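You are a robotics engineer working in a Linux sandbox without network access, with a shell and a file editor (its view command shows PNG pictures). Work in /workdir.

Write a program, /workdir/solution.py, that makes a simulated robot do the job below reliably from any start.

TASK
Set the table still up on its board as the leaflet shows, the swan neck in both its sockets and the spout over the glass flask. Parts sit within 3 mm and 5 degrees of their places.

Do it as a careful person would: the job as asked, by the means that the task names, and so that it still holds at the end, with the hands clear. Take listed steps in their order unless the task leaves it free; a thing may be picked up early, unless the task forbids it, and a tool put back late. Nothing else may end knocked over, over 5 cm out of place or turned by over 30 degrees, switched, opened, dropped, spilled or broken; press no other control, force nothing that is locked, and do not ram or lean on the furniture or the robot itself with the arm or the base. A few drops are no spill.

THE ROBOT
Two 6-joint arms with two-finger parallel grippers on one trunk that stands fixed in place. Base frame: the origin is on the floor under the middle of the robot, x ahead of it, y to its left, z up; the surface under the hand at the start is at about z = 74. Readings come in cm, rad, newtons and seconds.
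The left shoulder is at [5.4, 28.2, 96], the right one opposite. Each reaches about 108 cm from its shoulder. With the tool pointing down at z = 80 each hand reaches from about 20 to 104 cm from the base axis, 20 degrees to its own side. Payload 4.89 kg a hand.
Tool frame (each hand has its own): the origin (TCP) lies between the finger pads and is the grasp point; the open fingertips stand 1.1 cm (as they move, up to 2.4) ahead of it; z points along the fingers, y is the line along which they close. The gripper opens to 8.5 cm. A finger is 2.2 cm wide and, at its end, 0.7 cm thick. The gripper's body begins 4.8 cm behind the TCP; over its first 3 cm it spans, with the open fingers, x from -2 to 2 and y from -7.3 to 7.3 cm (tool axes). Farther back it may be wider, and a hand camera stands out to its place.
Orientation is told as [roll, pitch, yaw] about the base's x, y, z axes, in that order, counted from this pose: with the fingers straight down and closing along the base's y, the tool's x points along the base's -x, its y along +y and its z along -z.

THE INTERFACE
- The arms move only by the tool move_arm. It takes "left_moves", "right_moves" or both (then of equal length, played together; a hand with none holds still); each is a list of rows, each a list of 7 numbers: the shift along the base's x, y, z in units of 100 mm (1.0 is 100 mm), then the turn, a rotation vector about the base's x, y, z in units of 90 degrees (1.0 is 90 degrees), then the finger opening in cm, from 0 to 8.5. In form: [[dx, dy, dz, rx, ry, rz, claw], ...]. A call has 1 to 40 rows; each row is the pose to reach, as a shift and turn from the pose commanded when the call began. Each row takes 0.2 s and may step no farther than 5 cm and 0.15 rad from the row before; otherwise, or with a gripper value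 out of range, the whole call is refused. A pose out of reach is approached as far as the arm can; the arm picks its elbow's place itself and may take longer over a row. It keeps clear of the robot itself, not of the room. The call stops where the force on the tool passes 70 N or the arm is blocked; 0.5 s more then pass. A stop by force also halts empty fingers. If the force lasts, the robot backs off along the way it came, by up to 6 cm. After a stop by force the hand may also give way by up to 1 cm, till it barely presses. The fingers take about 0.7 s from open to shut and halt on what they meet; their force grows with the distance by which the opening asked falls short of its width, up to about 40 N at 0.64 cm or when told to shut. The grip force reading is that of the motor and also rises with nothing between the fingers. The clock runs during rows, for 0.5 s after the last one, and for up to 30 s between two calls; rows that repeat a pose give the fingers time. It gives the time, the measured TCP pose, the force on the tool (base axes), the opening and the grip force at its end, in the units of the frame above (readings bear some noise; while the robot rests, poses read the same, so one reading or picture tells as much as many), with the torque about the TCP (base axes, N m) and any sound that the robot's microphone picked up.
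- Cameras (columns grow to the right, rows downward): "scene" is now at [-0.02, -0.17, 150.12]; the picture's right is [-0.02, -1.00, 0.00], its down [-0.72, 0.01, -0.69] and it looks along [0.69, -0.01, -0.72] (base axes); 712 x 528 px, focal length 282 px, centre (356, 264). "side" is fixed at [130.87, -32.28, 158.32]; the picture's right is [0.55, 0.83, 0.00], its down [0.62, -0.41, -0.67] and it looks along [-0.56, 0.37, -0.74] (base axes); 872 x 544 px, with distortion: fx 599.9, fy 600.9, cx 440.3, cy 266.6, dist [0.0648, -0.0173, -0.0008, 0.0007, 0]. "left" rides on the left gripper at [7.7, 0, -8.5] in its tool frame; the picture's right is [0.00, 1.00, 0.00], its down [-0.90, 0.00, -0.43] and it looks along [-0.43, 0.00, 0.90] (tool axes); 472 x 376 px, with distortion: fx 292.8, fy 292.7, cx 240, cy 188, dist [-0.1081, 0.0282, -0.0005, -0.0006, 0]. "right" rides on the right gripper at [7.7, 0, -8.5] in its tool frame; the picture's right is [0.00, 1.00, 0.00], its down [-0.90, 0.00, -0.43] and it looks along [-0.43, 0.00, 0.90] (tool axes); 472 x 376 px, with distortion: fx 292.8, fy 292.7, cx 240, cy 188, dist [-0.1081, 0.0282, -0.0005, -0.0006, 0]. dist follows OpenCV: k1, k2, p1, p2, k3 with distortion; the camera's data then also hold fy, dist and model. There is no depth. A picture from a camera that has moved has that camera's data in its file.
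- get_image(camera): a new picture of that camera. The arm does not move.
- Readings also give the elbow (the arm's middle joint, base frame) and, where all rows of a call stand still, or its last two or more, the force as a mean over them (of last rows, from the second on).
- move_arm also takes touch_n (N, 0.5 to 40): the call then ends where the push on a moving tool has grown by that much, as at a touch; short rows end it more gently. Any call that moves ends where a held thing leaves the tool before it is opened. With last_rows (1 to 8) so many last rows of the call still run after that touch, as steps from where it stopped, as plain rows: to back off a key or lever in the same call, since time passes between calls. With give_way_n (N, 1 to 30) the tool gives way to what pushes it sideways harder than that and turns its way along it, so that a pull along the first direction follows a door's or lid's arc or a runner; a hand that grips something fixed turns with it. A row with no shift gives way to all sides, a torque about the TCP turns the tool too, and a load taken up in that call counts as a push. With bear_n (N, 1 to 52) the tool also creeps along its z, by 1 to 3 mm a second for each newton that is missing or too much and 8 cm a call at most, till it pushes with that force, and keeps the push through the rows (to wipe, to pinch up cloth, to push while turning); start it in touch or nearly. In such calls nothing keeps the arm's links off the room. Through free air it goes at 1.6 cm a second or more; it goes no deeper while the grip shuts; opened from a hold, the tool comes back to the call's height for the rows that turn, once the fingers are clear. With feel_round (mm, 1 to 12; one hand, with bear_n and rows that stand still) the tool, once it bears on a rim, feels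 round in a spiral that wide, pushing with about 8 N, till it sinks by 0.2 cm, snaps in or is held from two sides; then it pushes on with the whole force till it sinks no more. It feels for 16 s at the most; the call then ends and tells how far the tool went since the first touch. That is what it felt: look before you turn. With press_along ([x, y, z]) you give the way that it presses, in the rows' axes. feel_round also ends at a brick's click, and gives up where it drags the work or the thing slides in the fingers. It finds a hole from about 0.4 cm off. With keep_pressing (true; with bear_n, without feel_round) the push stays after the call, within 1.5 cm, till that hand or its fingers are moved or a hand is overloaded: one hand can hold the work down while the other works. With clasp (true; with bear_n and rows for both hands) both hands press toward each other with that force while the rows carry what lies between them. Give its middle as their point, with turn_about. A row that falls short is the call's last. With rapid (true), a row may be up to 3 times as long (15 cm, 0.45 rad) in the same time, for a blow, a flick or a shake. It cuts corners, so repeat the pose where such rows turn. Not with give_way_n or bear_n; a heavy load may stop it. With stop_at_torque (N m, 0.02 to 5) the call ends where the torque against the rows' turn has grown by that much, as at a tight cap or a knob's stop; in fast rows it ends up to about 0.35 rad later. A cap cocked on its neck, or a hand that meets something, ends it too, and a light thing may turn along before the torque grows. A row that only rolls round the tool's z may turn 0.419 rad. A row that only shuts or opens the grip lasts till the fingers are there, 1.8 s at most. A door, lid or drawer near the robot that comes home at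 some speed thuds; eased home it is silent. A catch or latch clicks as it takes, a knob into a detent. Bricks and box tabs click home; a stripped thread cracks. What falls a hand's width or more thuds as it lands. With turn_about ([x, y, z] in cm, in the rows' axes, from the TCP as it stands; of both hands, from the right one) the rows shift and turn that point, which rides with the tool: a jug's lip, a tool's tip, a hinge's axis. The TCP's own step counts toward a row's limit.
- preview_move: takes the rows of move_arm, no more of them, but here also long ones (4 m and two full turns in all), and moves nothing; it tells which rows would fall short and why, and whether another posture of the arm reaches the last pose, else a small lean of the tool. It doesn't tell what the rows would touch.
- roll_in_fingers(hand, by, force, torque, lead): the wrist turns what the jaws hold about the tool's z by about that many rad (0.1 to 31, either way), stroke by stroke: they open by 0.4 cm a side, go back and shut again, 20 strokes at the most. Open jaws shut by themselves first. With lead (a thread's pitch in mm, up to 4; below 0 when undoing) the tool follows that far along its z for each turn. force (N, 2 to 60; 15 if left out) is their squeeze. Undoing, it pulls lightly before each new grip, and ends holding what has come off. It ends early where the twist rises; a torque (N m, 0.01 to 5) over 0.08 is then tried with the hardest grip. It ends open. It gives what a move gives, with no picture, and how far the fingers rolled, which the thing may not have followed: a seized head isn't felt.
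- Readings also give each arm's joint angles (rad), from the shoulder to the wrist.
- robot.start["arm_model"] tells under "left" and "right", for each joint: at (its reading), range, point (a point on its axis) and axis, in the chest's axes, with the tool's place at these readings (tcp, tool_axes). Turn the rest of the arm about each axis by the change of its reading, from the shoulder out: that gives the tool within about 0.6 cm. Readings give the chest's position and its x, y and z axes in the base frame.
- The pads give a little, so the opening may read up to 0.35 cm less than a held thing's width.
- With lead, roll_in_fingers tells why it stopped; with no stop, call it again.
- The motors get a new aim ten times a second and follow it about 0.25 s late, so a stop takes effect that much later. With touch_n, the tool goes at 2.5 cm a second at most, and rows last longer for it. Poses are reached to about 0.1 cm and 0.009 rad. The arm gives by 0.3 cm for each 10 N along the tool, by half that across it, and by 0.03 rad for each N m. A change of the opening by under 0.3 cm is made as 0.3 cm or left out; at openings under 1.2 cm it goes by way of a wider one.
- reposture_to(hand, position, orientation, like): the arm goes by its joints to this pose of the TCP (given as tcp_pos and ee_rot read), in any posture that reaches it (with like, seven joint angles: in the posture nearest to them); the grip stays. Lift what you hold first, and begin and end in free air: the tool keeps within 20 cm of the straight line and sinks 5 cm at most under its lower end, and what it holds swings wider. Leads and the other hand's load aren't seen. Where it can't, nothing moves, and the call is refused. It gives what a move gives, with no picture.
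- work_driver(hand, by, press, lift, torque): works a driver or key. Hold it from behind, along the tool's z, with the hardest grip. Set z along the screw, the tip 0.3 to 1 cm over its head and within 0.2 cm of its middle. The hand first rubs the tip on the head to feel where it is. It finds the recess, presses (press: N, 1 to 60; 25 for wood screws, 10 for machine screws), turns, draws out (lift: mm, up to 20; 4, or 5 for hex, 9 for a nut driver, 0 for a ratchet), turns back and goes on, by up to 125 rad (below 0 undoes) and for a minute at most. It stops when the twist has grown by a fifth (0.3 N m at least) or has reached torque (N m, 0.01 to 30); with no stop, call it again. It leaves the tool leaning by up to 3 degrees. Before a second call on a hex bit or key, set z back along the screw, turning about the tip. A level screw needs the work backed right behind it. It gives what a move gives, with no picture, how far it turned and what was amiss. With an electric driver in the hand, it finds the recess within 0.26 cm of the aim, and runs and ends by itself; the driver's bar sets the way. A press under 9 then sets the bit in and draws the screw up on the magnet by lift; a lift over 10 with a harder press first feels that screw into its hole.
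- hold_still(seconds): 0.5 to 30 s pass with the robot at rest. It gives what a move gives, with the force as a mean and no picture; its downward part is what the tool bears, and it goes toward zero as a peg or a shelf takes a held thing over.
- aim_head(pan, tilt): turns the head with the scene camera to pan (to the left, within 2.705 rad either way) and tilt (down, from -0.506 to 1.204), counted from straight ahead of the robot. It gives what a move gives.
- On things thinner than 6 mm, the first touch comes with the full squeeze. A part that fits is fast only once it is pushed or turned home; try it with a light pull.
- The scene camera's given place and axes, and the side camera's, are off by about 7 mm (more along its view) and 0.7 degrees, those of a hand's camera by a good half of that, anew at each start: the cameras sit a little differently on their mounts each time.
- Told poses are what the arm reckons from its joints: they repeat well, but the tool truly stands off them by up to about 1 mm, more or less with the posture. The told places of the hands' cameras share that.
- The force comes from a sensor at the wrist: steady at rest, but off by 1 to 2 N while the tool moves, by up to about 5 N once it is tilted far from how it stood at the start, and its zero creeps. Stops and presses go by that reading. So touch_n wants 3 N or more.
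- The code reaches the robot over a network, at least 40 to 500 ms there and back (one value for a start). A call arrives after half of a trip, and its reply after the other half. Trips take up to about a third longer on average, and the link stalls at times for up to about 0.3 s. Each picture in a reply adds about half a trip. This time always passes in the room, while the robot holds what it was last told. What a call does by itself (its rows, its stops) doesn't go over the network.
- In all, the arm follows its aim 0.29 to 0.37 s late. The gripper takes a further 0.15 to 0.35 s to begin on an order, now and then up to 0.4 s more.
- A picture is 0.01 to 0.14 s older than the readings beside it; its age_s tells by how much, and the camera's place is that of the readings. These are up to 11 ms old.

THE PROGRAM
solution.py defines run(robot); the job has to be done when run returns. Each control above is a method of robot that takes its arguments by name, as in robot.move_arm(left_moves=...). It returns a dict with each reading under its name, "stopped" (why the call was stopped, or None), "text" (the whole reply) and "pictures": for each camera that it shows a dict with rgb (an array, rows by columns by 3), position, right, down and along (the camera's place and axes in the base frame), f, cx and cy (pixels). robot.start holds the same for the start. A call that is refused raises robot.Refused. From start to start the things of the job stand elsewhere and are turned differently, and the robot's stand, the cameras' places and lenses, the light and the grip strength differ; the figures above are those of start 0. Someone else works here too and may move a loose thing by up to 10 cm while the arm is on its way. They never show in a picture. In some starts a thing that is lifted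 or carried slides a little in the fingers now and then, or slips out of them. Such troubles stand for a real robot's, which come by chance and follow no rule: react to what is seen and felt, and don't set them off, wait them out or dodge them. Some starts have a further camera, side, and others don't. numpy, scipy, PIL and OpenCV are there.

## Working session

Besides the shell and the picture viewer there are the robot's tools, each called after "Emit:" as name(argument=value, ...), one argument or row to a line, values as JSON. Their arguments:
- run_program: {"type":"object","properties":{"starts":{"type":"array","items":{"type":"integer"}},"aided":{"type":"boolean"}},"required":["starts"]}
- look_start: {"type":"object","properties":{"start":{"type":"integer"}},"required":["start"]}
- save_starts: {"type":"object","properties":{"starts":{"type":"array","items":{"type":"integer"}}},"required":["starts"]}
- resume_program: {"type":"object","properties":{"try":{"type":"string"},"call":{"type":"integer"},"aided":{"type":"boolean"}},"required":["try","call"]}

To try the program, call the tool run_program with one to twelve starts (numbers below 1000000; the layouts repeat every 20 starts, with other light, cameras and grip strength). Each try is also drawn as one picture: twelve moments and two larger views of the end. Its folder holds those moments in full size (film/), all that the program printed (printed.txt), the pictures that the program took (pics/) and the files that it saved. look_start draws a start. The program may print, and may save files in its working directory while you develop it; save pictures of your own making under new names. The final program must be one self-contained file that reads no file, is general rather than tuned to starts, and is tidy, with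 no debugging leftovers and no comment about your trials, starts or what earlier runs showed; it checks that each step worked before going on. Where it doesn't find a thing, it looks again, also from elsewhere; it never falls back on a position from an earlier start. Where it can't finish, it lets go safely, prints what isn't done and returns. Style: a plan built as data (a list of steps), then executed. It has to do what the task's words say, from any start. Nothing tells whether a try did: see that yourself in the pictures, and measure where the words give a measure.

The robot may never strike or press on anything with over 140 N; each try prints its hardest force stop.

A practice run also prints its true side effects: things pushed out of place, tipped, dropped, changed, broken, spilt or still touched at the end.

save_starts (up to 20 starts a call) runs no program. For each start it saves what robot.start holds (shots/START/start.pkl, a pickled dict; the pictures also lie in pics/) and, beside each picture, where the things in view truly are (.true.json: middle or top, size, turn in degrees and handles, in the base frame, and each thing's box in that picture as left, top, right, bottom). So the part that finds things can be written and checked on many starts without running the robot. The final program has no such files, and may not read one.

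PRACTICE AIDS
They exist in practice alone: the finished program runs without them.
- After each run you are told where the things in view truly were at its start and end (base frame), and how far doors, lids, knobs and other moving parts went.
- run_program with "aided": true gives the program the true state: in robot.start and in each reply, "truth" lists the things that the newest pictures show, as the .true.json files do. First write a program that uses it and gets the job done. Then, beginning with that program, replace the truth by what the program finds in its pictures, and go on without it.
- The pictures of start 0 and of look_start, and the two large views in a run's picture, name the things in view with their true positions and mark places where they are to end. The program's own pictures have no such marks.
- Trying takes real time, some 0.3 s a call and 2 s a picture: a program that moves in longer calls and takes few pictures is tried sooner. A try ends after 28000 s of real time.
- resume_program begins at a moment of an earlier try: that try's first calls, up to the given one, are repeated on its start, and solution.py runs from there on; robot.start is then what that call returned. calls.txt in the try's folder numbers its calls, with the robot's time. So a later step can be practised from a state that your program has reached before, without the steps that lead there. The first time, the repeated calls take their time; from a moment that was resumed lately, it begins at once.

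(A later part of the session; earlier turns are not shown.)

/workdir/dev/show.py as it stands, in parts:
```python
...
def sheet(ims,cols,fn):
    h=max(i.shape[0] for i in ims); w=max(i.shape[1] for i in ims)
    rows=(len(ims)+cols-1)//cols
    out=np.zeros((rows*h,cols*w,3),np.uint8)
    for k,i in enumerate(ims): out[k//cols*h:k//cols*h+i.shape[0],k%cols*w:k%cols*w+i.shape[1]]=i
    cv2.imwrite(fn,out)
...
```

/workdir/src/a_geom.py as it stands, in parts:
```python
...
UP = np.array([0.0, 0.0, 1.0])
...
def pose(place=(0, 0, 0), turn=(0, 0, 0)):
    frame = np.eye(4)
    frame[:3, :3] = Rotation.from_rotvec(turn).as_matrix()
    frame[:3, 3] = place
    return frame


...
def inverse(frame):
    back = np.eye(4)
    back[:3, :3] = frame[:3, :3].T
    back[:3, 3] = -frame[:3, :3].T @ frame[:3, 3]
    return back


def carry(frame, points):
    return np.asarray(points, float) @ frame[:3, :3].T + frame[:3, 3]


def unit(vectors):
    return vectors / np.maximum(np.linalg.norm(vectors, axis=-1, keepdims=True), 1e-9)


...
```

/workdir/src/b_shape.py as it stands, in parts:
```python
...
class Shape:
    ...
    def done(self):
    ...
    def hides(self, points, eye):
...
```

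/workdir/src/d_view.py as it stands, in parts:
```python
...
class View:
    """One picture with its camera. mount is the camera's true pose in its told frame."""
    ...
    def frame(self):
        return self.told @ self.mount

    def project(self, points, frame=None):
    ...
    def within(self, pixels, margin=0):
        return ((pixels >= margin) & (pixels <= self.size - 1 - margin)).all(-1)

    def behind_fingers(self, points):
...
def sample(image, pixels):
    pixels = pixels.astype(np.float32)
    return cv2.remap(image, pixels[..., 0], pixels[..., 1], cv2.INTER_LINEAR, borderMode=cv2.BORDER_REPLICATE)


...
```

Emit:
run_program(
  starts=[20,21,23,24,25,26,27,28,29,30],
  aided=true,
)

```text
start 20: the program ran to its end; ended at 86 s after 35 calls; force stops 0; side effects: none; picture: runs/007_start20/film.png
truly, at the start (base frame, cm): still board middle [83.9, -11.2, 79.1], turned -172.0 degrees; spirit burner middle [55.8, 27.7, 75.7], turned 12.0 degrees; iron trivet middle [82.4, 22.3, 76.2], turned 114.0 degrees; copper boiler middle [65.4, 26.0, 77.5], turned -87.0 degrees; brass sieve middle [61.2, 6.7, 75.7], turned 71.0 degrees; copper column middle [86.4, 39.4, 76.5], turned -179.0 degrees; onion dome middle [59.2, -10.6, 76.9], turned -7.0 degrees; copper cooler middle [60.5, -29.0, 78.5], turned 102.0 degrees; swan neck pipe middle [91.3, -33.7, 80.2], turned -75.0 degrees; glass flask middle [74.9, -28.1, 76.5], turned -103.0 degrees; pipe rest middle [91.3, -33.7, 77.7], turned -75.0 degrees
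truly, at the end (base frame, cm): still board middle [83.9, -11.2, 79.1], turned -172.0 degrees; spirit burner middle [55.8, 27.7, 75.7], turned 12.0 degrees; iron trivet middle [82.4, 22.3, 76.2], turned 114.0 degrees; copper boiler middle [65.4, 26.0, 77.5], turned -87.0 degrees; brass sieve middle [61.2, 6.7, 75.7], turned 71.0 degrees; copper column middle [86.4, 39.4, 76.5], turned -179.0 degrees; onion dome middle [59.2, -10.6, 76.9], turned -7.0 degrees; copper cooler middle [60.5, -29.0, 78.5], turned 102.0 degrees; swan neck pipe middle [91.3, -33.7, 80.2], turned -75.0 degrees; glass flask middle [74.9, -28.1, 76.5], turned -103.0 degrees

start 21: the program ran to its end; ended at 81 s after 35 calls; force stops 0; side effects: none; picture: runs/007_start21/film.png
truly, at the start (base frame, cm): still board middle [71.9, 12.3, 79.1], turned 91.0 degrees; spirit burner middle [51.8, 11.8, 75.7], turned -150.0 degrees; iron trivet middle [70.2, 37.1, 76.2], turned -74.0 degrees; copper boiler middle [55.6, 41.8, 77.5], turned 168.0 degrees; brass sieve middle [52.9, 20.2, 75.7], turned -153.0 degrees; copper column middle [71.5, 48.8, 76.5], turned 101.0 degrees; onion dome middle [50.4, -8.9, 76.9], turned -21.0 degrees; copper cooler middle [60.4, -19.9, 78.5], turned -158.0 degrees; swan neck pipe middle [78.8, -14.3, 80.2], turned -98.0 degrees; glass flask middle [58.6, 0.4, 76.5], turned -131.0 degrees; pipe rest middle [78.8, -14.3, 77.7], turned -98.0 degrees; leaflet middle [95.5, 43.1, 87.3], turned -104.0 degrees
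truly, at the end (base frame, cm): still board middle [71.9, 12.3, 79.1], turned 91.0 degrees; spirit burner middle [51.8, 11.8, 75.7], turned -150.0 degrees; iron trivet middle [70.2, 37.1, 76.2], turned -74.0 degrees; copper boiler middle [55.6, 41.8, 77.5], turned 168.0 degrees; brass sieve middle [52.9, 20.2, 75.7], turned -153.0 degrees; copper column middle [71.5, 48.8, 76.5], turned 101.0 degrees; onion dome middle [50.4, -8.9, 76.9], turned -21.0 degrees; copper cooler middle [60.4, -19.9, 78.5], turned -158.0 degrees; swan neck pipe middle [78.8, -14.3, 80.2], turned -98.0 degrees; glass flask middle [58.6, 0.4, 76.5], turned -131.0 degrees

start 23: the program ran to its end; ended at 75 s after 35 calls; force stops 0; side effects: none; picture: runs/007_start23/film.png
truly, at the start (base frame, cm): still board middle [76.3, 4.4, 79.1], turned 1.0 degrees; spirit burner middle [51.3, 13.2, 75.7], turned 155.0 degrees; iron trivet middle [74.6, 23.5, 76.2], turned -166.0 degrees; copper boiler middle [55.0, 46.9, 77.5], turned 151.0 degrees; brass sieve middle [51.0, 33.5, 75.7], turned 18.0 degrees; copper column middle [75.9, 49.0, 76.5], turned 7.0 degrees; onion dome middle [56.2, -30.0, 76.9], turned -138.0 degrees; copper cooler middle [61.9, -18.8, 78.5], turned 161.0 degrees; swan neck pipe middle [77.4, -27.3, 80.2], turned -61.0 degrees; glass flask middle [60.1, -6.9, 76.5], turned -28.0 degrees; pipe rest middle [77.4, -27.3, 77.7], turned -61.0 degrees
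truly, at the end (base frame, cm): still board middle [76.3, 4.4, 79.1], turned 1.0 degrees; spirit burner middle [51.3, 13.2, 75.7], turned 155.0 degrees; iron trivet middle [74.6, 23.5, 76.2], turned -166.0 degrees; copper boiler middle [55.0, 46.9, 77.5], turned 151.0 degrees; brass sieve middle [51.0, 33.5, 75.7], turned 18.0 degrees; copper column middle [75.9, 49.0, 76.5], turned 7.0 degrees; onion dome middle [56.2, -30.0, 76.9], turned -138.0 degrees; copper cooler middle [61.9, -18.8, 78.5], turned 161.0 degrees; swan neck pipe middle [77.4, -27.3, 80.2], turned -61.0 degrees; glass flask middle [60.1, -6.9, 76.5], turned -28.0 degrees

start 24: the program ran to its end; ended at 76 s after 35 calls; force stops 0; side effects: none; picture: runs/007_start24/film.png
truly, at the start (base frame, cm): still board middle [81.1, -3.3, 79.1], turned -167.0 degrees; spirit burner middle [58.9, 5.4, 75.7], turned -84.0 degrees; iron trivet middle [79.5, 26.2, 76.2], turned 1.0 degrees; copper boiler middle [60.5, 34.5, 77.5], turned -73.0 degrees; brass sieve middle [49.0, 18.1, 75.7], turned -178.0 degrees; copper column middle [74.9, 46.8, 76.5], turned -162.0 degrees; onion dome middle [58.2, 16.1, 76.9], turned 126.0 degrees; copper cooler middle [56.1, -21.2, 78.5], turned -144.0 degrees; swan neck pipe middle [81.4, -25.6, 80.2], turned -90.0 degrees; glass flask middle [59.5, -41.1, 76.5], turned 52.0 degrees; pipe rest middle [81.4, -25.6, 77.7], turned -90.0 degrees
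truly, at the end (base frame, cm): still board middle [81.1, -3.3, 79.1], turned -167.0 degrees; spirit burner middle [58.9, 5.4, 75.7], turned -84.0 degrees; iron trivet middle [79.5, 26.2, 76.2], turned 1.0 degrees; copper boiler middle [60.5, 34.5, 77.5], turned -73.0 degrees; brass sieve middle [49.0, 18.1, 75.7], turned -178.0 degrees; copper column middle [74.9, 46.8, 76.5], turned -162.0 degrees; onion dome middle [58.2, 16.1, 76.9], turned 126.0 degrees; copper cooler middle [56.1, -21.2, 78.5], turned -144.0 degrees; swan neck pipe middle [81.4, -25.6, 80.2], turned -90.0 degrees; glass flask middle [59.5, -41.1, 76.5], turned 52.0 degrees

start 25: the program ran to its end; ended at 75 s after 35 calls; force stops 0; side effects: none; picture: runs/007_start25/film.png
truly, at the start (base frame, cm): still board middle [92.0, -12.3, 79.1], turned -171.0 degrees; spirit burner middle [65.7, 24.7, 75.7], turned -177.0 degrees; iron trivet middle [77.2, 10.2, 76.2], turned -150.0 degrees; copper boiler middle [56.6, 12.6, 77.5], turned -64.0 degrees; brass sieve middle [65.4, -8.0, 75.7], turned 87.0 degrees; copper column middle [76.0, 31.4, 76.5], turned 98.0 degrees; onion dome middle [53.1, -1.5, 76.9], turned 165.0 degrees; copper cooler middle [55.2, -20.9, 78.5], turned -112.0 degrees; swan neck pipe middle [75.2, -41.4, 80.2], turned -119.0 degrees; glass flask middle [63.4, -42.9, 76.5], turned 163.0 degrees; pipe rest middle [75.2, -41.4, 77.7], turned -119.0 degrees; leaflet middle [101.1, 23.8, 87.3], turned -92.0 degrees
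truly, at the end (base frame, cm): still board middle [92.0, -12.3, 79.1], turned -171.0 degrees; spirit burner middle [65.7, 24.7, 75.7], turned -177.0 degrees; iron trivet middle [77.2, 10.2, 76.2], turned -150.0 degrees; copper boiler middle [56.6, 12.6, 77.5], turned -64.0 degrees; brass sieve middle [65.4, -8.0, 75.7], turned 87.0 degrees; copper column middle [76.0, 31.4, 76.5], turned 98.0 degrees; onion dome middle [53.1, -1.5, 76.9], turned 165.0 degrees; copper cooler middle [55.2, -20.9, 78.5], turned -112.0 degrees; swan neck pipe middle [75.2, -41.4, 80.2], turned -119.0 degrees; glass flask middle [63.4, -42.9, 76.5], turned 163.0 degrees

start 26: the program ran to its end; ended at 80 s after 35 calls; force stops 0; side effects: none; picture: runs/007_start26/film.png
truly, at the start (base frame, cm): still board middle [78.9, 8.7, 79.1], turned -89.0 degrees; spirit burner middle [77.3, 47.3, 75.7], turned 153.0 degrees; iron trivet middle [78.5, 37.0, 76.2], turned 3.0 degrees; copper boiler middle [56.0, 48.7, 77.5], turned -59.0 degrees; brass sieve middle [50.1, 8.7, 75.7], turned -75.0 degrees; copper column middle [68.7, 47.7, 76.5], turned 22.0 degrees; onion dome middle [60.6, 14.2, 76.9], turned -151.0 degrees; copper cooler middle [66.3, -11.3, 78.5], turned -84.0 degrees; swan neck pipe middle [77.6, -19.5, 80.2], turned -112.0 degrees; glass flask middle [56.2, -15.8, 76.5], turned -66.0 degrees; pipe rest middle [77.6, -19.5, 77.7], turned -112.0 degrees; leaflet middle [99.5, 38.8, 87.3], turned -94.0 degrees
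truly, at the end (base frame, cm): still board middle [78.9, 8.7, 79.1], turned -89.0 degrees; spirit burner middle [77.3, 47.3, 75.7], turned 153.0 degrees; iron trivet middle [78.5, 37.0, 76.2], turned 3.0 degrees; copper boiler middle [56.0, 48.7, 77.5], turned -59.0 degrees; brass sieve middle [50.1, 8.7, 75.7], turned -75.0 degrees; copper column middle [68.7, 47.7, 76.5], turned 22.0 degrees; onion dome middle [60.6, 14.2, 76.9], turned -151.0 degrees; copper cooler middle [66.3, -11.3, 78.5], turned -84.0 degrees; swan neck pipe middle [77.6, -19.5, 80.2], turned -112.0 degrees; glass flask middle [56.2, -15.8, 76.5], turned -66.0 degrees

start 27: the program ran to its end; ended at 89 s after 35 calls; force stops 0; side effects: none; picture: runs/007_start27/film.png
truly, at the start (base frame, cm): still board middle [88.7, 4.5, 79.1], turned 20.0 degrees; spirit burner middle [66.1, 13.6, 75.7], turned -117.0 degrees; iron trivet middle [70.5, 25.0, 76.2], turned -21.0 degrees; copper boiler middle [71.4, 50.5, 77.5], turned 123.0 degrees; brass sieve middle [57.5, 42.4, 75.7], turned -132.0 degrees; copper column middle [91.4, 39.9, 76.5], turned 83.0 degrees; onion dome middle [61.2, -3.1, 76.9], turned 150.0 degrees; copper cooler middle [67.9, -30.2, 78.5], turned -139.0 degrees; swan neck pipe middle [87.1, -21.9, 80.2], turned -80.0 degrees; glass flask middle [57.8, 13.7, 76.5], turned -124.0 degrees; pipe rest middle [87.1, -21.9, 77.7], turned -80.0 degrees
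truly, at the end (base frame, cm): still board middle [88.7, 4.5, 79.1], turned 20.0 degrees; spirit burner middle [66.1, 13.6, 75.7], turned -117.0 degrees; iron trivet middle [70.5, 25.0, 76.2], turned -21.0 degrees; copper boiler middle [71.4, 50.5, 77.5], turned 123.0 degrees; brass sieve middle [57.5, 42.4, 75.7], turned -132.0 degrees; copper column middle [91.4, 39.9, 76.5], turned 83.0 degrees; onion dome middle [61.2, -3.1, 76.9], turned 150.0 degrees; copper cooler middle [67.9, -30.2, 78.5], turned -139.0 degrees; swan neck pipe middle [87.1, -21.9, 80.2], turned -80.0 degrees; glass flask middle [57.8, 13.7, 76.5], turned -124.0 degrees

start 28: the program ran to its end; ended at 75 s after 35 calls; force stops 0; side effects: none; picture: runs/007_start28/film.png
truly, at the start (base frame, cm): still board middle [70.7, -8.8, 79.1], turned 6.0 degrees; spirit burner middle [58.5, 3.6, 75.7], turned 77.0 degrees; iron trivet middle [69.5, 25.5, 76.2], turned -124.0 degrees; copper boiler middle [56.5, 40.2, 77.5], turned 86.0 degrees; brass sieve middle [54.8, 17.9, 75.7], turned -128.0 degrees; copper column middle [68.8, 39.6, 76.5], turned 165.0 degrees; onion dome middle [46.7, -12.8, 76.9], turned -154.0 degrees; copper cooler middle [56.3, -34.2, 78.5], turned 81.0 degrees; swan neck pipe middle [66.6, -27.6, 80.2], turned -77.0 degrees; glass flask middle [47.0, -38.2, 76.5], turned 114.0 degrees; pipe rest middle [66.6, -27.6, 77.7], turned -77.0 degrees; leaflet middle [91.9, 30.8, 87.3], turned -100.0 degrees
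truly, at the end (base frame, cm): still board middle [70.7, -8.8, 79.1], turned 6.0 degrees; spirit burner middle [58.5, 3.6, 75.7], turned 77.0 degrees; iron trivet middle [69.5, 25.5, 76.2], turned -124.0 degrees; copper boiler middle [56.5, 40.2, 77.5], turned 86.0 degrees; brass sieve middle [54.8, 17.9, 75.7], turned -128.0 degrees; copper column middle [68.8, 39.6, 76.5], turned 165.0 degrees; onion dome middle [46.7, -12.8, 76.9], turned -154.0 degrees; copper cooler middle [56.3, -34.2, 78.5], turned 81.0 degrees; swan neck pipe middle [66.6, -27.6, 80.2], turned -77.0 degrees; glass flask middle [47.0, -38.2, 76.5], turned 114.0 degrees

start 29: the program ran to its end; ended at 92 s after 35 calls; force stops 0; side effects: none; picture: runs/007_start29/film.png
truly, at the start (base frame, cm): still board middle [69.3, -13.8, 79.1], turned -10.0 degrees; spirit burner middle [48.3, 14.3, 75.7], turned 93.0 degrees; iron trivet middle [69.6, 15.7, 76.2], turned 90.0 degrees; copper boiler middle [56.8, 31.6, 77.5], turned -6.0 degrees; brass sieve middle [45.3, -17.3, 75.7], turned -24.0 degrees; copper column middle [55.6, 6.7, 76.5], turned 1.0 degrees; onion dome middle [62.6, -41.1, 76.9], turned -127.0 degrees; copper cooler middle [48.2, -43.1, 78.5], turned 116.0 degrees; swan neck pipe middle [78.5, -35.6, 80.2], turned -81.0 degrees; glass flask middle [63.2, -30.3, 76.5], turned 100.0 degrees; pipe rest middle [78.5, -35.6, 77.7], turned -81.0 degrees
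truly, at the end (base frame, cm): still board middle [69.3, -13.8, 79.1], turned -10.0 degrees; spirit burner middle [48.3, 14.3, 75.7], turned 93.0 degrees; iron trivet middle [69.6, 15.7, 76.2], turned 90.0 degrees; copper boiler middle [56.8, 31.6, 77.5], turned -6.0 degrees; brass sieve middle [45.3, -17.3, 75.7], turned -24.0 degrees; copper column middle [55.6, 6.7, 76.5], turned 1.0 degrees; onion dome middle [62.6, -41.1, 76.9], turned -127.0 degrees; copper cooler middle [48.2, -43.1, 78.5], turned 116.0 degrees; swan neck pipe middle [78.5, -35.6, 80.2], turned -81.0 degrees; glass flask middle [63.2, -30.3, 76.5], turned 100.0 degrees; brood frame middle [52.0, 87.3, 79.3], turned -90.0 degrees

start 30: the program ran to its end; ended at 77 s after 35 calls; force stops 0; side effects: none; picture: runs/007_start30/film.png
truly, at the start (base frame, cm): still board middle [71.1, 4.3, 79.1], turned -96.0 degrees; spirit burner middle [54.7, 16.5, 75.7], turned 25.0 degrees; iron trivet middle [69.7, 36.5, 76.2], turned 97.0 degrees; copper boiler middle [54.0, 34.5, 77.5], turned -86.0 degrees; brass sieve middle [46.9, 13.9, 75.7], turned 68.0 degrees; copper column middle [74.1, 50.0, 76.5], turned 106.0 degrees; onion dome middle [54.0, -3.4, 76.9], turned 105.0 degrees; copper cooler middle [52.2, -40.1, 78.5], turned -71.0 degrees; swan neck pipe middle [70.3, -28.4, 80.2], turned -70.0 degrees; glass flask middle [53.5, -26.2, 76.5], turned 40.0 degrees; pipe rest middle [70.3, -28.4, 77.7], turned -70.0 degrees
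truly, at the end (base frame, cm): still board middle [71.1, 4.3, 79.1], turned -96.0 degrees; spirit burner middle [54.7, 16.5, 75.7], turned 25.0 degrees; iron trivet middle [69.7, 36.5, 76.2], turned 97.0 degrees; copper boiler middle [54.0, 34.5, 77.5], turned -86.0 degrees; brass sieve middle [46.9, 13.9, 75.7], turned 68.0 degrees; copper column middle [74.1, 50.0, 76.5], turned 106.0 degrees; onion dome middle [54.0, -3.4, 76.9], turned 105.0 degrees; copper cooler middle [52.2, -40.1, 78.5], turned -71.0 degrees; swan neck pipe middle [70.3, -28.4, 80.2], turned -70.0 degrees; glass flask middle [53.5, -26.2, 76.5], turned 40.0 degrees
```

Emit:
run_program(
  starts=[31,32,33,34,35,36,37,38,39],
  aided=true,
)

```text
start 31: the program ran to its end; ended at 87 s after 35 calls; force stops 0; side effects: none; picture: runs/008_start31/film.png
truly, at the start (base frame, cm): still board middle [65.0, 2.0, 79.1], turned -83.0 degrees; spirit burner middle [58.8, 39.4, 75.7], turned -164.0 degrees; iron trivet middle [68.0, 27.4, 76.2], turned 72.0 degrees; copper boiler middle [51.4, 26.9, 77.5], turned -175.0 degrees; brass sieve middle [46.3, 14.1, 75.7], turned 96.0 degrees; copper column middle [69.8, 43.0, 76.5], turned 122.0 degrees; onion dome middle [49.5, 1.9, 76.9], turned -61.0 degrees; copper cooler middle [50.6, -12.1, 78.5], turned 89.0 degrees; swan neck pipe middle [59.4, -28.5, 80.2], turned -100.0 degrees; glass flask middle [41.1, -11.9, 76.5], turned 83.0 degrees; pipe rest middle [59.4, -28.5, 77.7], turned -100.0 degrees; leaflet middle [90.1, 22.9, 87.3], turned -79.0 degrees
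truly, at the end (base frame, cm): still board middle [65.0, 2.0, 79.1], turned -83.0 degrees; spirit burner middle [58.8, 39.4, 75.7], turned -164.0 degrees; iron trivet middle [68.0, 27.4, 76.2], turned 72.0 degrees; copper boiler middle [51.4, 26.9, 77.5], turned -175.0 degrees; brass sieve middle [46.3, 14.1, 75.7], turned 96.0 degrees; copper column middle [69.8, 43.0, 76.5], turned 122.0 degrees; onion dome middle [49.5, 1.9, 76.9], turned -61.0 degrees; copper cooler middle [50.6, -12.1, 78.5], turned 89.0 degrees; swan neck pipe middle [59.4, -28.5, 80.2], turned -100.0 degrees; glass flask middle [41.1, -11.9, 76.5], turned 83.0 degrees

start 32: the program ran to its end; ended at 76 s after 35 calls; force stops 0; side effects: none; picture: runs/008_start32/film.png
truly, at the start (base frame, cm): still board middle [71.3, -2.7, 79.1], turned -86.0 degrees; spirit burner middle [58.3, -14.1, 75.7], turned 70.0 degrees; iron trivet middle [79.6, 20.6, 76.2], turned -96.0 degrees; copper boiler middle [58.9, 24.7, 77.5], turned 59.0 degrees; brass sieve middle [51.9, -4.8, 75.7], turned -34.0 degrees; copper column middle [78.3, 38.0, 76.5], turned -3.0 degrees; onion dome middle [53.8, -22.9, 76.9], turned -170.0 degrees; copper cooler middle [57.6, -39.2, 78.5], turned 138.0 degrees; swan neck pipe middle [77.2, -34.4, 80.2], turned -65.0 degrees; glass flask middle [72.1, -52.7, 76.5], turned -137.0 degrees; pipe rest middle [77.2, -34.4, 77.7], turned -65.0 degrees
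truly, at the end (base frame, cm): still board middle [71.3, -2.7, 79.1], turned -86.0 degrees; spirit burner middle [58.3, -14.1, 75.7], turned 70.0 degrees; iron trivet middle [79.6, 20.6, 76.2], turned -96.0 degrees; copper boiler middle [58.9, 24.7, 77.5], turned 59.0 degrees; brass sieve middle [51.9, -4.8, 75.7], turned -34.0 degrees; copper column middle [78.3, 38.0, 76.5], turned -3.0 degrees; onion dome middle [53.8, -22.9, 76.9], turned -170.0 degrees; copper cooler middle [57.6, -39.2, 78.5], turned 138.0 degrees; swan neck pipe middle [77.2, -34.4, 80.2], turned -65.0 degrees; glass flask middle [72.1, -52.7, 76.5], turned -137.0 degrees

start 33: the program ran to its end; ended at 92 s after 35 calls; force stops 0; side effects: none; picture: runs/008_start33/film.png
truly, at the start (base frame, cm): still board middle [82.8, -1.2, 79.1], turned -100.0 degrees; spirit burner middle [66.4, 10.9, 75.7], turned -82.0 degrees; iron trivet middle [79.4, 22.7, 76.2], turned -115.0 degrees; copper boiler middle [69.0, 41.1, 77.5], turned -80.0 degrees; brass sieve middle [65.1, -4.8, 75.7], turned 136.0 degrees; copper column middle [88.7, 38.9, 76.5], turned 89.0 degrees; onion dome middle [61.9, -15.1, 76.9], turned 8.0 degrees; copper cooler middle [102.4, -16.0, 78.5], turned -48.0 degrees; swan neck pipe middle [90.6, -30.8, 80.2], turned -103.0 degrees; glass flask middle [62.9, -28.0, 76.5], turned -132.0 degrees; pipe rest middle [90.6, -30.8, 77.7], turned -103.0 degrees
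truly, at the end (base frame, cm): still board middle [82.8, -1.2, 79.1], turned -100.0 degrees; spirit burner middle [66.4, 10.9, 75.7], turned -82.0 degrees; iron trivet middle [79.4, 22.7, 76.2], turned -115.0 degrees; copper boiler middle [69.0, 41.1, 77.5], turned -80.0 degrees; brass sieve middle [65.1, -4.8, 75.7], turned 136.0 degrees; copper column middle [88.7, 38.9, 76.5], turned 89.0 degrees; onion dome middle [61.9, -15.1, 76.9], turned 8.0 degrees; copper cooler middle [102.4, -16.0, 78.5], turned -48.0 degrees; swan neck pipe middle [90.6, -30.8, 80.2], turned -103.0 degrees; glass flask middle [62.9, -28.0, 76.5], turned -132.0 degrees

start 34: the program ran to its end; ended at 82 s after 35 calls; force stops 0; side effects: none; picture: runs/008_start34/film.png
truly, at the start (base frame, cm): still board middle [66.7, -1.1, 79.1], turned -97.0 degrees; spirit burner middle [50.7, 31.4, 75.7], turned 82.0 degrees; iron trivet middle [64.7, 27.7, 76.2], turned 172.0 degrees; copper boiler middle [57.7, 44.4, 77.5], turned 55.0 degrees; brass sieve middle [53.9, 0.1, 75.7], turned -73.0 degrees; copper column middle [76.4, 41.1, 76.5], turned -107.0 degrees; onion dome middle [50.6, -16.7, 76.9], turned 26.0 degrees; copper cooler middle [52.4, -43.6, 78.5], turned 140.0 degrees; swan neck pipe middle [77.5, -32.2, 80.2], turned -111.0 degrees; glass flask middle [63.7, -24.8, 76.5], turned -127.0 degrees; pipe rest middle [77.5, -32.2, 77.7], turned -111.0 degrees
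truly, at the end (base frame, cm): still board middle [66.7, -1.1, 79.1], turned -97.0 degrees; spirit burner middle [50.7, 31.4, 75.7], turned 82.0 degrees; iron trivet middle [64.7, 27.7, 76.2], turned 172.0 degrees; copper boiler middle [57.7, 44.4, 77.5], turned 55.0 degrees; brass sieve middle [53.9, 0.1, 75.7], turned -73.0 degrees; copper column middle [76.4, 41.1, 76.5], turned -107.0 degrees; onion dome middle [50.6, -16.7, 76.9], turned 26.0 degrees; copper cooler middle [52.4, -43.6, 78.5], turned 140.0 degrees; swan neck pipe middle [77.5, -32.2, 80.2], turned -111.0 degrees; glass flask middle [63.7, -24.8, 76.5], turned -127.0 degrees

start 35: the program ran to its end; ended at 84 s after 35 calls; force stops 0; side effects: none; picture: runs/008_start35/film.png
truly, at the start (base frame, cm): still board middle [78.3, -4.1, 79.1], turned -171.0 degrees; spirit burner middle [74.4, 13.5, 75.7], turned -99.0 degrees; iron trivet middle [86.7, 14.3, 76.2], turned 135.0 degrees; copper boiler middle [64.3, 45.4, 77.5], turned -161.0 degrees; brass sieve middle [88.4, 31.4, 75.7], turned -82.0 degrees; copper column middle [81.0, 45.0, 76.5], turned -135.0 degrees; onion dome middle [53.2, -3.9, 76.9], turned -133.0 degrees; copper cooler middle [62.2, -36.3, 78.5], turned -104.0 degrees; swan neck pipe middle [89.7, -32.1, 80.2], turned -80.0 degrees; glass flask middle [102.0, -9.4, 76.5], turned -146.0 degrees; pipe rest middle [89.7, -32.1, 77.7], turned -80.0 degrees
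truly, at the end (base frame, cm): still board middle [78.3, -4.1, 79.1], turned -171.0 degrees; spirit burner middle [74.4, 13.5, 75.7], turned -99.0 degrees; iron trivet middle [86.7, 14.3, 76.2], turned 135.0 degrees; copper boiler middle [64.3, 45.4, 77.5], turned -161.0 degrees; brass sieve middle [88.4, 31.4, 75.7], turned -82.0 degrees; copper column middle [81.0, 45.0, 76.5], turned -135.0 degrees; onion dome middle [53.2, -3.9, 76.9], turned -133.0 degrees; copper cooler middle [62.2, -36.3, 78.5], turned -104.0 degrees; swan neck pipe middle [89.7, -32.1, 80.2], turned -80.0 degrees; glass flask middle [102.0, -9.4, 76.5], turned -146.0 degrees

start 36: the program ran to its end; ended at 75 s after 35 calls; force stops 0; side effects: none; picture: runs/008_start36/film.png
truly, at the start (base frame, cm): still board middle [82.1, -5.0, 79.1], turned 96.0 degrees; spirit burner middle [63.7, -1.0, 75.7], turned 15.0 degrees; iron trivet middle [81.5, 19.6, 76.2], turned -83.0 degrees; copper boiler middle [64.4, 23.0, 77.5], turned -121.0 degrees; brass sieve middle [55.3, -8.2, 75.7], turned 4.0 degrees; copper column middle [70.2, 39.7, 76.5], turned -178.0 degrees; onion dome middle [65.0, -16.1, 76.9], turned 155.0 degrees; copper cooler middle [68.0, -30.9, 78.5], turned -63.0 degrees; swan neck pipe middle [81.5, -36.2, 80.2], turned -104.0 degrees; glass flask middle [94.2, -20.4, 76.5], turned -4.0 degrees; pipe rest middle [81.5, -36.2, 77.7], turned -104.0 degrees; leaflet middle [105.2, 17.3, 87.3], turned -83.0 degrees
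truly, at the end (base frame, cm): still board middle [82.1, -5.0, 79.1], turned 96.0 degrees; spirit burner middle [63.7, -1.0, 75.7], turned 15.0 degrees; iron trivet middle [81.5, 19.6, 76.2], turned -83.0 degrees; copper boiler middle [64.4, 23.0, 77.5], turned -121.0 degrees; brass sieve middle [55.3, -8.2, 75.7], turned 4.0 degrees; copper column middle [70.2, 39.7, 76.5], turned -178.0 degrees; onion dome middle [65.0, -16.1, 76.9], turned 155.0 degrees; copper cooler middle [68.0, -30.9, 78.5], turned -63.0 degrees; swan neck pipe middle [81.5, -36.2, 80.2], turned -104.0 degrees; glass flask middle [94.2, -20.4, 76.5], turned -4.0 degrees

start 37: the program ran to its end; ended at 80 s after 35 calls; force stops 0; side effects: none; picture: runs/008_start37/film.png
truly, at the start (base frame, cm): still board middle [76.8, 5.2, 79.1], turned 163.0 degrees; spirit burner middle [77.0, 22.0, 75.7], turned -83.0 degrees; iron trivet middle [78.5, 34.3, 76.2], turned -110.0 degrees; copper boiler middle [62.1, 50.8, 77.5], turned -144.0 degrees; brass sieve middle [59.2, 24.6, 75.7], turned -161.0 degrees; copper column middle [79.5, 50.1, 76.5], turned 1.0 degrees; onion dome middle [65.3, -27.2, 76.9], turned 173.0 degrees; copper cooler middle [50.7, -3.9, 78.5], turned -110.0 degrees; swan neck pipe middle [74.2, -22.3, 80.2], turned -87.0 degrees; glass flask middle [60.7, -13.7, 76.5], turned 153.0 degrees; pipe rest middle [74.2, -22.3, 77.7], turned -87.0 degrees; leaflet middle [100.2, 40.6, 87.3], turned -97.0 degrees
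truly, at the end (base frame, cm): still board middle [76.8, 5.2, 79.1], turned 163.0 degrees; spirit burner middle [77.0, 22.0, 75.7], turned -83.0 degrees; iron trivet middle [78.5, 34.3, 76.2], turned -110.0 degrees; copper boiler middle [62.1, 50.8, 77.5], turned -144.0 degrees; brass sieve middle [59.2, 24.6, 75.7], turned -161.0 degrees; copper column middle [79.5, 50.1, 76.5], turned 1.0 degrees; onion dome middle [65.3, -27.2, 76.9], turned 173.0 degrees; copper cooler middle [50.7, -3.9, 78.5], turned -110.0 degrees; swan neck pipe middle [74.2, -22.3, 80.2], turned -87.0 degrees; glass flask middle [60.7, -13.7, 76.5], turned 153.0 degrees

start 38: the program ran to its end; ended at 87 s after 35 calls; force stops 0; side effects: none; picture: runs/008_start38/film.png
truly, at the start (base frame, cm): still board middle [66.0, -1.4, 79.1], turned -93.0 degrees; spirit burner middle [42.5, 17.0, 75.7], turned -82.0 degrees; iron trivet middle [48.6, -2.7, 76.2], turned 23.0 degrees; copper boiler middle [51.8, 30.5, 77.5], turned -84.0 degrees; brass sieve middle [66.6, 30.3, 75.7], turned 21.0 degrees; copper column middle [75.2, 39.8, 76.5], turned 50.0 degrees; onion dome middle [39.4, -18.2, 76.9], turned -77.0 degrees; copper cooler middle [46.2, -35.6, 78.5], turned -134.0 degrees; swan neck pipe middle [67.5, -37.1, 80.2], turned -69.0 degrees; glass flask middle [56.2, -41.9, 76.5], turned 143.0 degrees; pipe rest middle [67.5, -37.1, 77.7], turned -69.0 degrees; leaflet middle [92.4, 14.4, 87.3], turned -87.0 degrees
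truly, at the end (base frame, cm): still board middle [66.0, -1.4, 79.1], turned -93.0 degrees; spirit burner middle [42.5, 17.0, 75.7], turned -82.0 degrees; iron trivet middle [48.6, -2.7, 76.2], turned 23.0 degrees; copper boiler middle [51.8, 30.5, 77.5], turned -84.0 degrees; brass sieve middle [66.6, 30.3, 75.7], turned 21.0 degrees; copper column middle [75.2, 39.8, 76.5], turned 50.0 degrees; onion dome middle [39.4, -18.2, 76.9], turned -77.0 degrees; copper cooler middle [46.2, -35.6, 78.5], turned -134.0 degrees; swan neck pipe middle [67.5, -37.1, 80.2], turned -69.0 degrees; glass flask middle [56.2, -41.9, 76.5], turned 143.0 degrees

start 39: the program ran to its end; ended at 77 s after 35 calls; force stops 0; side effects: none; picture: runs/008_start39/film.png
truly, at the start (base frame, cm): still board middle [77.4, -1.5, 79.1], turned 170.0 degrees; spirit burner middle [56.3, 15.0, 75.7], turned 148.0 degrees; iron trivet middle [69.3, 23.3, 76.2], turned 31.0 degrees; copper boiler middle [65.3, 48.8, 77.5], turned -162.0 degrees; brass sieve middle [44.4, 20.8, 75.7], turned -95.0 degrees; copper column middle [55.2, 24.0, 76.5], turned 14.0 degrees; onion dome middle [52.1, -6.8, 76.9], turned -124.0 degrees; copper cooler middle [45.4, -21.7, 78.5], turned -116.0 degrees; swan neck pipe middle [68.6, -26.6, 80.2], turned -85.0 degrees; glass flask middle [59.6, -25.0, 76.5], turned 14.0 degrees; pipe rest middle [68.6, -26.6, 77.7], turned -85.0 degrees; leaflet middle [92.7, 30.8, 87.3], turned -85.0 degrees
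truly, at the end (base frame, cm): still board middle [77.4, -1.5, 79.1], turned 170.0 degrees; spirit burner middle [56.3, 15.0, 75.7], turned 148.0 degrees; iron trivet middle [69.3, 23.3, 76.2], turned 31.0 degrees; copper boiler middle [65.3, 48.8, 77.5], turned -162.0 degrees; brass sieve middle [44.4, 20.8, 75.7], turned -95.0 degrees; copper column middle [55.2, 24.0, 76.5], turned 14.0 degrees; onion dome middle [52.1, -6.8, 76.9], turned -124.0 degrees; copper cooler middle [45.4, -21.7, 78.5], turned -116.0 degrees; swan neck pipe middle [68.6, -26.6, 80.2], turned -85.0 degrees; glass flask middle [59.6, -25.0, 76.5], turned 14.0 degrees
```

```bash
cd /workdir; cat > dev/load.py <<'E'
import pickle,glob,json,sys,time,os
sys.path.insert(0,'/workdir/dev'); from show import sheet
FULL=dict(burner='spirit burner',sieve='brass sieve',trivet='iron trivet',boiler='copper boiler',column='copper column',dome='onion dome',flask='glass flask',cooler='copper cooler',neck='swan neck pipe',rest='pipe rest',board='still board',leaflet='leaflet')
SHORT={v:k for k,v in FULL.items()}
def trueframe(t):
    k=SHORT[t['name']]; y=np.radians(t['yaw']); c=np.array([*t['centre'][:2],t['foot_top_z'][0]])
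    if k=='cooler': c[:2]-=1.72*np.array([np.cos(y),np.sin(y)])
    return pose(c,UP*y)
def layout(s):
    T={}
    for f in glob.glob(f'/workdir/shots/{s%20}/pics/*.true.json'):
        for t in json.load(open(f))['things']:
            if t['name'] in SHORT: T[SHORT[t['name']]]=trueframe(t)
    return T
SURV={int(d.split('start')[1]):d for d in glob.glob('/workdir/runs/00[678]_start*')}
def survey(s): return pickle.load(open(SURV[s]+'/shots.pkl','rb'))
E
python - <<'E'
exec(open('src/a_geom.py').read()+open('dev/load.py').read())
S=survey(33); sheet([s['rgb'][::-1,::-1,::-1] for s in S[1:]]+[cv2.resize(S[0]['rgb'][...,::-1],(472,350))],4,'dev/a.png')
print([len(layout(s)) for s in range(20)])
E
```

```text
[12, 11, 12, 12, 11, 12, 11, 12, 12, 12, 12, 12, 12, 11, 12, 11, 11, 12, 12, 11]
```

View /workdir/dev/a.png

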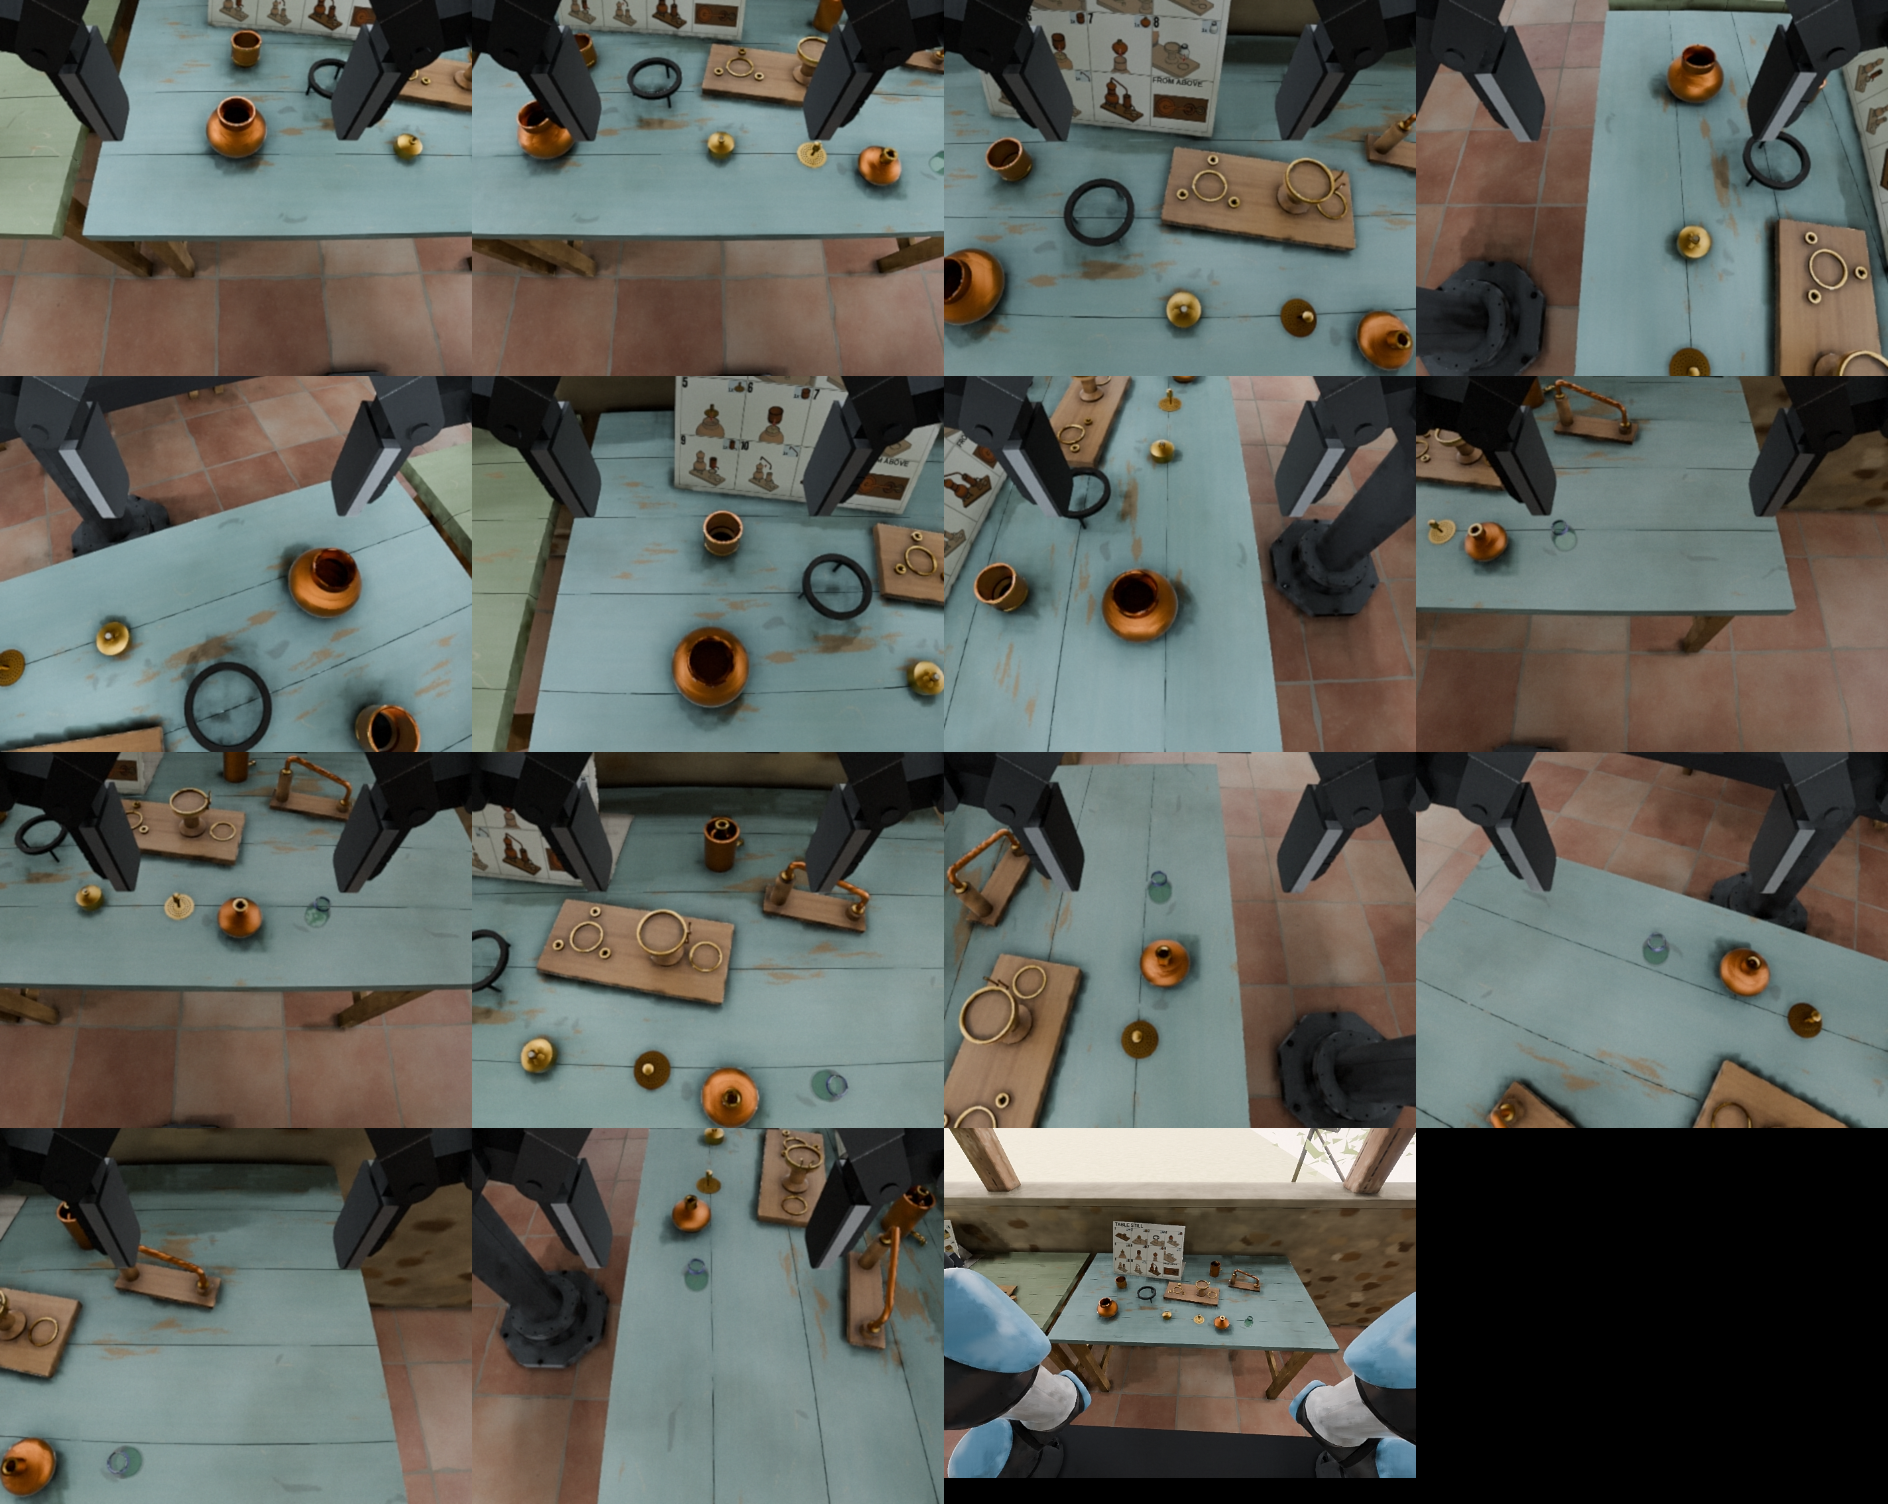

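```bash
cd /workdir; cat > dev/all.py <<'E'
import glob
exec(''.join(open(f).read() for f in sorted(glob.glob('/workdir/src/[a-g]_*.py')))+open('/workdir/dev/load.py').read())
E
cat > dev/col.py <<'E'
exec(open('dev/all.py').read())
SH={k:v.build().done() for k,v in KINDS.items()}
out={}
for s in sorted(SURV):
    T=layout(s); 
    for p in survey(s):
        v=View(p,tool=p['tool']); eye=v.frame[:3,3]
        g=np.stack(np.meshgrid(np.arange(52,85,1.),np.arange(-50,50,1.),[74.]),-1).reshape(-1,3)
        def vis(W):
            ok=v.within(v.project(W),3); ok[ok]=~v.behind_fingers(W[ok])
            for k in SH:
                b=inverse(T[k]); ok[ok]=~SH[k].hides(carry(b,W[ok]),carry(b,eye))
            return ok
        g=g[vis(g)]
        if len(g)<100: continue
        t=sample(v.tones,v.project(g)[None])[0]; ref=np.median(t,0)
        out.setdefault('ref'+p['cam'],[]).append(ref[None])
        if p['cam']=='scene': continue
        out.setdefault('table',[]).append((t-ref)[::5])
        for k,sh in SH.items():
            i=sh.sparse; W=carry(T[k],sh.points[i]+.1*sh.normals[i]); N=sh.normals[i]@T[k][:3,:3].T
            ok=(N*unit(eye-W)).sum(1)>.6; ok[ok]=vis(W[ok])
            if not ok.any(): continue
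            t=sample(v.tones,v.project(W[ok])[None])[0]-ref
            for st in set(sh.stuff[i][ok]): out.setdefault(f'{k}{st}',[]).append(t[sh.stuff[i][ok]==st][::3])
out={k:np.concatenate(v) for k,v in out.items()}; pickle.dump(out,open('dev/col.pkl','wb'))
ims=[]
for k,t in out.items():
    print(k,len(t),*[np.percentile(t[:,j],[5,25,50,75,95]).round(2) for j in range(3)])
    if k[:3]=='ref': continue
    def h(a,b,ra,rb):
        H=np.histogram2d(t[:,b],t[:,a],(110,150),(rb,ra))[0][::-1]; H=(255*(H/H.max())**.4).astype(np.uint8); H=cv2.resize(H,None,fx=1.5,fy=1.5); H[:,int(225*-ra[0]/(ra[1]-ra[0]))]=90; H[int(165*rb[1]/(rb[1]-rb[0]))]=90; H[-1]=255; return H
    im=cv2.cvtColor(np.hstack([h(1,2,(-.5,1.75),(-.45,.45)),h(1,0,(-.5,1.75),(-2,1))]),cv2.COLOR_GRAY2BGR); cv2.putText(im,k,(3,15),0,.5,(0,255,255),1); ims.append(im)
sheet(ims,4,'dev/a.png')
E
time python dev/col.py
```

```text
refscene 20 [4.85 4.95 5.05 5.11 5.18] [-0.23 -0.16 -0.12 -0.1  -0.07] [0.06 0.06 0.07 0.09 0.1 ]
refleft 140 [4.88 4.96 5.02 5.09 5.27] [-0.19 -0.15 -0.14 -0.11 -0.06] [0.05 0.07 0.08 0.09 0.1 ]
table 72229 [-0.43 -0.08  0.    0.04  0.11] [-0.04 -0.01  0.    0.01  0.15] [-0.03 -0.01  0.    0.01  0.03]
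board3 75655 [-0.76 -0.33 -0.19 -0.1   0.  ] [0.31 0.44 0.51 0.58 0.71] [-0.1  -0.08 -0.06 -0.05  0.01]
burner1 3236 [-0.92 -0.68 -0.3   0.    0.2 ] [0.11 0.49 0.74 1.13 1.45] [-0.02  0.03  0.12  0.28  0.41]
trivet2 8698 [-1.44 -1.11 -0.92 -0.47 -0.14] [-0.04 -0.    0.06  0.12  0.17] [-0.09 -0.07 -0.03  0.01  0.03]
boiler0 14851 [-1.77 -1.31 -0.84 -0.37  0.  ] [0.22 0.7  1.01 1.27 1.51] [-0.34 -0.14 -0.03  0.1   0.23]
sieve1 4766 [-0.99 -0.8  -0.53 -0.17  0.05] [0.02 0.42 0.86 1.17 1.33] [-0.01  0.02  0.13  0.24  0.34]
column0 4512 [-1.4  -1.11 -0.9  -0.42 -0.  ] [0.04 0.53 0.83 1.03 1.18] [-0.16 -0.08 -0.01  0.07  0.18]
dome0 7222 [-1.03 -0.82 -0.49 -0.16  0.03] [0.33 0.78 1.04 1.37 1.59] [-0.08 -0.04  0.03  0.14  0.25]
dome1 1470 [-1.39 -0.94 -0.62 -0.23  0.02] [0.1  0.66 0.95 1.23 1.51] [-0.13 -0.01  0.05  0.14  0.28]
rest3 18950 [-1.   -0.62 -0.39 -0.25 -0.14] [0.14 0.44 0.52 0.6  0.74] [-0.1  -0.08 -0.06 -0.04  0.01]
flask4 1755 [-0.5  -0.32 -0.24 -0.12  0.06] [-0.16 -0.07 -0.03 -0.    0.05] [-0.06  0.04  0.12  0.15  0.18]
cooler0 4055 [-1.78 -1.21 -0.94 -0.58 -0.02] [0.   0.43 0.82 1.05 1.21] [-0.3  -0.12 -0.03  0.09  0.19]
cooler1 1662 [-1.85 -1.56 -0.96 -0.52 -0.08] [0.13 0.4  0.61 0.83 1.09] [-0.26 -0.15 -0.01  0.05  0.17]
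board1 11384 [-0.98 -0.61 -0.38 -0.19  0.05] [0.37 0.49 0.6  0.75 1.01] [-0.09 -0.06 -0.02  0.03  0.13]
refright 140 [4.94 5.03 5.1  5.18 5.3 ] [-0.2  -0.17 -0.12 -0.1  -0.08] [0.05 0.06 0.07 0.08 0.09]
flask5 701 [-0.64 -0.38 -0.24 -0.1   0.02] [-0.19 -0.1  -0.04 -0.01  0.02] [-0.12 -0.04 -0.01  0.03  0.11]
neck0 2977 [-1.01 -0.77 -0.48 -0.25 -0.04] [0.08 0.53 0.86 1.15 1.43] [-0.08 -0.05 -0.01  0.07  0.17]
neck1 488 [-1.2  -1.01 -0.82 -0.54 -0.19] [0.45 0.66 0.86 1.09 1.33] [-0.07 -0.02  0.04  0.11  0.21]
real	0m11.447s
user	0m11.493s
sys	0m0.140s
```

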